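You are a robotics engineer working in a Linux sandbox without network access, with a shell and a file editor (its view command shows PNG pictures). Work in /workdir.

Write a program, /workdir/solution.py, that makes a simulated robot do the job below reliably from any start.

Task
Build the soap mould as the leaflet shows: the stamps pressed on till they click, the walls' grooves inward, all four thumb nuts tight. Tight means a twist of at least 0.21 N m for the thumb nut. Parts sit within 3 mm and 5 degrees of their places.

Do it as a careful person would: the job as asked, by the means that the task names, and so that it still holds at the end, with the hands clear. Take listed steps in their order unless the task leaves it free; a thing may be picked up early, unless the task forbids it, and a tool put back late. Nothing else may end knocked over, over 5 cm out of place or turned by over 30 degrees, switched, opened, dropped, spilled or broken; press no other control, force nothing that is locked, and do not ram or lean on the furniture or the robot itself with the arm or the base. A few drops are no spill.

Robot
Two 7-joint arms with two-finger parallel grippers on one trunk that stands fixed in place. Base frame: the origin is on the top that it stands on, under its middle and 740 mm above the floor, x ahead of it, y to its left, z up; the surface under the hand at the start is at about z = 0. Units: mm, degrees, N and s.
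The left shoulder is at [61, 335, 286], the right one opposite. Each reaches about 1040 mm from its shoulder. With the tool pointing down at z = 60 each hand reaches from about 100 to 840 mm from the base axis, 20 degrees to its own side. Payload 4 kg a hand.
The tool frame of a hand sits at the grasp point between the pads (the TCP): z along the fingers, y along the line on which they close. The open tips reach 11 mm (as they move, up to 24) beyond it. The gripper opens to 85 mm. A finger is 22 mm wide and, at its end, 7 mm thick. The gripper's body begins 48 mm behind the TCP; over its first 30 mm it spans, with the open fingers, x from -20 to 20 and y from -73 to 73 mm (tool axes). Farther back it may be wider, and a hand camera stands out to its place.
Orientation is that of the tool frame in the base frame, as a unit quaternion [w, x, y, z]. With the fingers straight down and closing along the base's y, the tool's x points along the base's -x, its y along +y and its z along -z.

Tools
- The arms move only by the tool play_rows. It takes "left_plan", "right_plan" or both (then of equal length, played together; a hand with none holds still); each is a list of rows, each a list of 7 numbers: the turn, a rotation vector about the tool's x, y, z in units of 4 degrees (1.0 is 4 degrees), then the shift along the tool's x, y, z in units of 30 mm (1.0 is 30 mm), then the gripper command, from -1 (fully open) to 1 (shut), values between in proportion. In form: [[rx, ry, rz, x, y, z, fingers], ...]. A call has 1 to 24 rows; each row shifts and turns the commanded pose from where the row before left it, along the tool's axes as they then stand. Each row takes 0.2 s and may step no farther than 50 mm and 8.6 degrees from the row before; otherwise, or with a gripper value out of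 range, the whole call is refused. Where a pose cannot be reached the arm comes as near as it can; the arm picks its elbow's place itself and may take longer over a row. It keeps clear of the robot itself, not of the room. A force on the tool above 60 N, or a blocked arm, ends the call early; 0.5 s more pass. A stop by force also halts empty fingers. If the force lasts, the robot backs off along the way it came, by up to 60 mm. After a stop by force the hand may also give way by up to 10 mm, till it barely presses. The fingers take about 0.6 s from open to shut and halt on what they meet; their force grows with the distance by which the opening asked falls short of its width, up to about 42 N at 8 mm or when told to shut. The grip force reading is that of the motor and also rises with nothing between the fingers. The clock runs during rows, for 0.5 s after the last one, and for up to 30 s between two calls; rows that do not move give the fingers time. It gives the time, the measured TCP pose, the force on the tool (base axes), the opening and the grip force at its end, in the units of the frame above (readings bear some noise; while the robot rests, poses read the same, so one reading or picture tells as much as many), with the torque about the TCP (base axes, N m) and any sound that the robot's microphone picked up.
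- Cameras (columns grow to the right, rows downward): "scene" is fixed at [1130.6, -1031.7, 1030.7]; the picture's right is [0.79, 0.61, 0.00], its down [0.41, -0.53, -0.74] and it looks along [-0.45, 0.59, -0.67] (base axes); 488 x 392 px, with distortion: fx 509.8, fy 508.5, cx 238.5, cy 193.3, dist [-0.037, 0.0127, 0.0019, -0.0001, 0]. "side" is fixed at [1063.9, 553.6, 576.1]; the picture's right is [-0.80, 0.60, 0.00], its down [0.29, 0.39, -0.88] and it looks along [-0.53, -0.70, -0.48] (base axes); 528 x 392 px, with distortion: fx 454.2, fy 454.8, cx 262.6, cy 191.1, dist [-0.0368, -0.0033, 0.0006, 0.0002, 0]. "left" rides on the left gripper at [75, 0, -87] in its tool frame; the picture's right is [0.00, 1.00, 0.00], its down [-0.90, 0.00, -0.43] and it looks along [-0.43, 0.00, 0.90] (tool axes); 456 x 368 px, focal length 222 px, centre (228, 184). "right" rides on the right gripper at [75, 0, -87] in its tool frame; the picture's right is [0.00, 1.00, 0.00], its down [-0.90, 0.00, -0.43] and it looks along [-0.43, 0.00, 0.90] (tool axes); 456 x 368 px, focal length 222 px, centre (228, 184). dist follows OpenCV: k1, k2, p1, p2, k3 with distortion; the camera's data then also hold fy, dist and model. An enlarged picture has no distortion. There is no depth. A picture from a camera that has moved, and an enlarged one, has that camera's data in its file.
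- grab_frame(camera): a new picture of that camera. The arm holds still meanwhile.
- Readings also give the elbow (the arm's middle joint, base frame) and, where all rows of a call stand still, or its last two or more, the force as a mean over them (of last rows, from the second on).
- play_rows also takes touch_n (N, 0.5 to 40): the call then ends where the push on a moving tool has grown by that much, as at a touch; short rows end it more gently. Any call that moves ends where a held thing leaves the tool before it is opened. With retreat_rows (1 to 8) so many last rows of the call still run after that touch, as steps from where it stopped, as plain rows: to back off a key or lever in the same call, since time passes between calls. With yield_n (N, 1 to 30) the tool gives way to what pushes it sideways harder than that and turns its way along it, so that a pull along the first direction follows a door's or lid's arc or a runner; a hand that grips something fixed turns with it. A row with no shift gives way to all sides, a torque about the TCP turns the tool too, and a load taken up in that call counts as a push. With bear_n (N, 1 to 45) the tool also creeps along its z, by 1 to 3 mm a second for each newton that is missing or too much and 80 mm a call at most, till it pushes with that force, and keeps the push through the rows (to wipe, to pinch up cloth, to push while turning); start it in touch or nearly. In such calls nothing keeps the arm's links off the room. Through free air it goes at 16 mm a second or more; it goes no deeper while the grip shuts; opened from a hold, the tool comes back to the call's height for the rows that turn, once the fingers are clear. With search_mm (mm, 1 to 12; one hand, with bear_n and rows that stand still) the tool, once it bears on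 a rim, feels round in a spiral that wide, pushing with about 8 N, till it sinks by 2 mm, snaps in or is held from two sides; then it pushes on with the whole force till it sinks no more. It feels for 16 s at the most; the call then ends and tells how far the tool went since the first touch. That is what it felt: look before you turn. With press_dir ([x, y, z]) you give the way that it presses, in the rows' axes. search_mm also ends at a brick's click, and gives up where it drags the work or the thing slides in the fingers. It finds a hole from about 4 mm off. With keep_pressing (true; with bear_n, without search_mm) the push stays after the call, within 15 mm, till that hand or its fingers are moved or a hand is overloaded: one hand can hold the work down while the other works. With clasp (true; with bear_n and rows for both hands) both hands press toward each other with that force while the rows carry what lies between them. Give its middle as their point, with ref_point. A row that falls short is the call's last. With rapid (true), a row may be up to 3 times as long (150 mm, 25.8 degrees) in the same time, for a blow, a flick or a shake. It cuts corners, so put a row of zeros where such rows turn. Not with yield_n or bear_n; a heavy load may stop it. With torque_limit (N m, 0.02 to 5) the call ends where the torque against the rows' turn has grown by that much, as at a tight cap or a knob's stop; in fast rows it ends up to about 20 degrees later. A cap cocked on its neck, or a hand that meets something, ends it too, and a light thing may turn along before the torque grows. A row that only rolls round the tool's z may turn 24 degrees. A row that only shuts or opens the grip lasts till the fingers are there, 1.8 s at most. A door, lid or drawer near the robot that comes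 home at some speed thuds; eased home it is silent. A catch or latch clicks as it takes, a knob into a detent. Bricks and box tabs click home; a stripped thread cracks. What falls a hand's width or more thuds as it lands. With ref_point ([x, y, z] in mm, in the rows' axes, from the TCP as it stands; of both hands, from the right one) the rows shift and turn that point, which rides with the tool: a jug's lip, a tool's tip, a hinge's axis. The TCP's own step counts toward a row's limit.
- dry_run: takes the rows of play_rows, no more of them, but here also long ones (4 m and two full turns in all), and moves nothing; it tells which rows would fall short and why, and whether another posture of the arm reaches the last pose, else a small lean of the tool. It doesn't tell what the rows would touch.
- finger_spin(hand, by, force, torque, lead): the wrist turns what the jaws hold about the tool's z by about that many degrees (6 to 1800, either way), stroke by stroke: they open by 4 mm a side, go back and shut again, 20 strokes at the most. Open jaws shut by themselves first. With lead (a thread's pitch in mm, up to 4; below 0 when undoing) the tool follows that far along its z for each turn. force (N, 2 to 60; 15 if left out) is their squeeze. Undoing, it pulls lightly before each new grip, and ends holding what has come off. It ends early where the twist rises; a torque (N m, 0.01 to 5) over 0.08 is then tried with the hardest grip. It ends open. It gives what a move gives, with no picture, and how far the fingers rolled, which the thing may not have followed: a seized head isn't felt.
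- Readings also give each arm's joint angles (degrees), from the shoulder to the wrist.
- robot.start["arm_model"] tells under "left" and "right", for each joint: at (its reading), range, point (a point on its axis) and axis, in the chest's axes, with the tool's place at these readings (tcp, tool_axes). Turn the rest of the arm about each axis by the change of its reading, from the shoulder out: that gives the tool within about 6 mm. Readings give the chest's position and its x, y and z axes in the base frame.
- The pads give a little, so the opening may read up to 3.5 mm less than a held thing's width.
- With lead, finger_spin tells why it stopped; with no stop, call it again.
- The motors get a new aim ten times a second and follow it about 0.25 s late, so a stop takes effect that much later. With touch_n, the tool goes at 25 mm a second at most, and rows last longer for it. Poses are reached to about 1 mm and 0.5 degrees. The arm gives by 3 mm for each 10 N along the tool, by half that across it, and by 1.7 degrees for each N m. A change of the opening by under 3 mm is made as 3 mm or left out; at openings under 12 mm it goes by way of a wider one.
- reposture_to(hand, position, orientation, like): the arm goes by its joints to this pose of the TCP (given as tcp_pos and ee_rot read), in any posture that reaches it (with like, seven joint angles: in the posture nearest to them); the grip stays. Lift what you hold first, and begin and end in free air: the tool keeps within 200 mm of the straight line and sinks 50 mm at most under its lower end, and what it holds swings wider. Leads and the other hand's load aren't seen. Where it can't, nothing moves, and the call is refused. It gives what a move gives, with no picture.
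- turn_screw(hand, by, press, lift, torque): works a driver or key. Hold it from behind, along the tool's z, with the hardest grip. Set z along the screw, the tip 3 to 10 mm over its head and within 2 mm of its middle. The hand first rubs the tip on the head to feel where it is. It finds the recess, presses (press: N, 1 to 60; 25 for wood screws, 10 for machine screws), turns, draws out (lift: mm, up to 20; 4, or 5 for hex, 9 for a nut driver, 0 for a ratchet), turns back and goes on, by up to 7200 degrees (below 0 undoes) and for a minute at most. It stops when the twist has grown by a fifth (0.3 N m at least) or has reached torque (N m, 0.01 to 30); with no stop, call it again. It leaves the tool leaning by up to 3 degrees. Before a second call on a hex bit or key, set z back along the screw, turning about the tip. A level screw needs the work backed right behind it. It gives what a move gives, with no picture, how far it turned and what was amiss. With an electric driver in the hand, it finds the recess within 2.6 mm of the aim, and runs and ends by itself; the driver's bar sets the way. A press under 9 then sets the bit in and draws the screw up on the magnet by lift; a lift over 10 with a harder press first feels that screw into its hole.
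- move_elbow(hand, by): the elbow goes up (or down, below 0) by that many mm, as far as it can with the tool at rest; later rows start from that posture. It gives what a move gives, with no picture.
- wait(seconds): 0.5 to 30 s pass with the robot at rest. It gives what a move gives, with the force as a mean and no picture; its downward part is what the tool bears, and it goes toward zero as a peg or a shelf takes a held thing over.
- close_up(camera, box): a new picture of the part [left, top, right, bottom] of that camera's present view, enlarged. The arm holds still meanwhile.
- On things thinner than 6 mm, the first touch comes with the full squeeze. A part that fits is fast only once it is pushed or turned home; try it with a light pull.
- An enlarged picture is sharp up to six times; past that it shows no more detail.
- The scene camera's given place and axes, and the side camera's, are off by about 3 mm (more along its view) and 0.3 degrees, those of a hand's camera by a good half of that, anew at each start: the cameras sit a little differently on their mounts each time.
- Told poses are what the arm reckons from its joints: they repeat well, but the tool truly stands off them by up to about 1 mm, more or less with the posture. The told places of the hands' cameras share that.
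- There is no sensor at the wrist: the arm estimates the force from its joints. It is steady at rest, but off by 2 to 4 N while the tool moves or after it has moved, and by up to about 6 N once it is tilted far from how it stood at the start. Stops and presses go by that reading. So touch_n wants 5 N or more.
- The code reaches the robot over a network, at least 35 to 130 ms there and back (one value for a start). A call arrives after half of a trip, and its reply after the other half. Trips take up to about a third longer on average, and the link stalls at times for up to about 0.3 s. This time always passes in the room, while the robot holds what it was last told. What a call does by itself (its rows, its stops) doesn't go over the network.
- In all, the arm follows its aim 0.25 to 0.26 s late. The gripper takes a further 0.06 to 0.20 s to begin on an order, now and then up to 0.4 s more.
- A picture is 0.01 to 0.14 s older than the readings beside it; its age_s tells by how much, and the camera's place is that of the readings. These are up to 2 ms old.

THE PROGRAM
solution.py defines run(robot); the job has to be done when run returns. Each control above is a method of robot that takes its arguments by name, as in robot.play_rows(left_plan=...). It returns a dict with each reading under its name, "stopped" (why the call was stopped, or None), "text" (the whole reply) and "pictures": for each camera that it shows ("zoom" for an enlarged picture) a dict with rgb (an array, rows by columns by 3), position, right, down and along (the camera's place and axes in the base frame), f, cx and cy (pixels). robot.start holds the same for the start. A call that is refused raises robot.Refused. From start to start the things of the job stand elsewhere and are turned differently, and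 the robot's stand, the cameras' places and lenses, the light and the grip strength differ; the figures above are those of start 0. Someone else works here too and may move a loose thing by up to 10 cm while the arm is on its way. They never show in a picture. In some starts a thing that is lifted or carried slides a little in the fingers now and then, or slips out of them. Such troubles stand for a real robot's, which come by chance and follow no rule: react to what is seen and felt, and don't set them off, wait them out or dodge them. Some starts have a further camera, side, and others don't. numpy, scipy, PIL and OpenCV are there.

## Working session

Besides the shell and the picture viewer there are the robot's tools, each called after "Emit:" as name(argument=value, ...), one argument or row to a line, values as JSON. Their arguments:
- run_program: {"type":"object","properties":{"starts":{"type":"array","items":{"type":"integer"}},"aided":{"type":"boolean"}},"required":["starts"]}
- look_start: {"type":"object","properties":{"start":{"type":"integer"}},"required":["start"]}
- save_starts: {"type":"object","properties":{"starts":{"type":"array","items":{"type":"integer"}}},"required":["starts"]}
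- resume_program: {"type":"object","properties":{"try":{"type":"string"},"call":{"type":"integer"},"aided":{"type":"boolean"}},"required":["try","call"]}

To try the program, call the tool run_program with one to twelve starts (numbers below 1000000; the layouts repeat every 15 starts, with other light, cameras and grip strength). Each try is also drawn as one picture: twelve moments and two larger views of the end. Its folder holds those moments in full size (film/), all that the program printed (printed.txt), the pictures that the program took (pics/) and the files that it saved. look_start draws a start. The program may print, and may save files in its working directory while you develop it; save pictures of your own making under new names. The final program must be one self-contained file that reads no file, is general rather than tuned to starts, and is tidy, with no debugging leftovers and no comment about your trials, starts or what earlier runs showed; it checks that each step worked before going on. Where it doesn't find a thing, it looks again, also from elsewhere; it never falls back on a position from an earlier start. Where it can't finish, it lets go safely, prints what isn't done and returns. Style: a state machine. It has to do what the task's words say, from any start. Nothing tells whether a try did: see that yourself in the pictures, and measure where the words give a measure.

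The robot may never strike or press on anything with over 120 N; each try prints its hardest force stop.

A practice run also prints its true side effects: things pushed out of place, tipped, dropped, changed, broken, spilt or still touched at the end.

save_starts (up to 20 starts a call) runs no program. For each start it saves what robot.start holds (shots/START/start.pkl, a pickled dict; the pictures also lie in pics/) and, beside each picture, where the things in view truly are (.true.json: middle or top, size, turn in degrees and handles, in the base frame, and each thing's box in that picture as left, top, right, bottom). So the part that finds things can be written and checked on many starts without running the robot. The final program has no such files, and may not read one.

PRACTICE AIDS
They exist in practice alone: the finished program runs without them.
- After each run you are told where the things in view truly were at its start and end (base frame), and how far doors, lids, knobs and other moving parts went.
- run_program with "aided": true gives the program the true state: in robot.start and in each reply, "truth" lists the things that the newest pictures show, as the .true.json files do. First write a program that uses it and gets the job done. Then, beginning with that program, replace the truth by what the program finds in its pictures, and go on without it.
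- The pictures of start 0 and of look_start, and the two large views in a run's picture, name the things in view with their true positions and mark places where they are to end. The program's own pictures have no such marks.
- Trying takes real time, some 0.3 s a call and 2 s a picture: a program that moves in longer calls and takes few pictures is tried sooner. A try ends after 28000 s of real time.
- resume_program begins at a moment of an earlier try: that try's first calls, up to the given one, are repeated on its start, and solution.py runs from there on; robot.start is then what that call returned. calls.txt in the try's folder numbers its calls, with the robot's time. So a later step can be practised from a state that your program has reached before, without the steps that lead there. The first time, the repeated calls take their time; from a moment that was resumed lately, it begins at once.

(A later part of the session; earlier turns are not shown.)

View /workdir/v/end031.png

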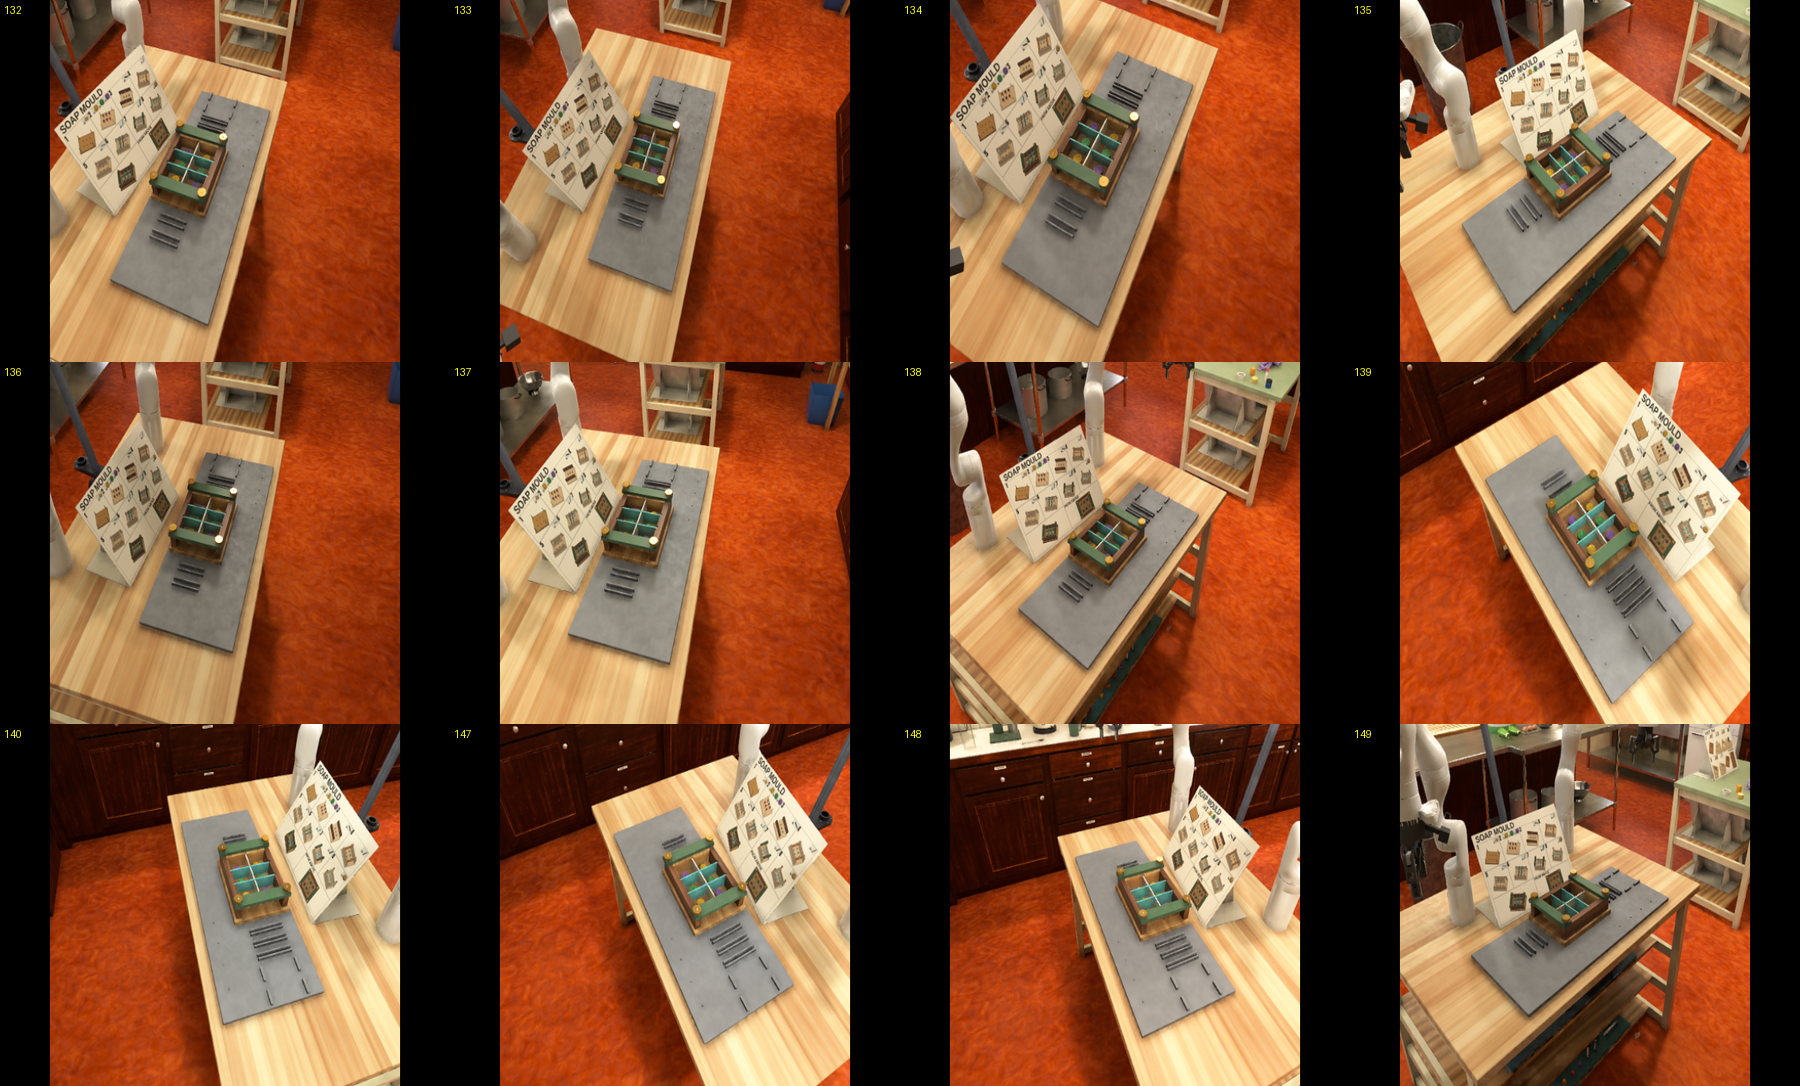

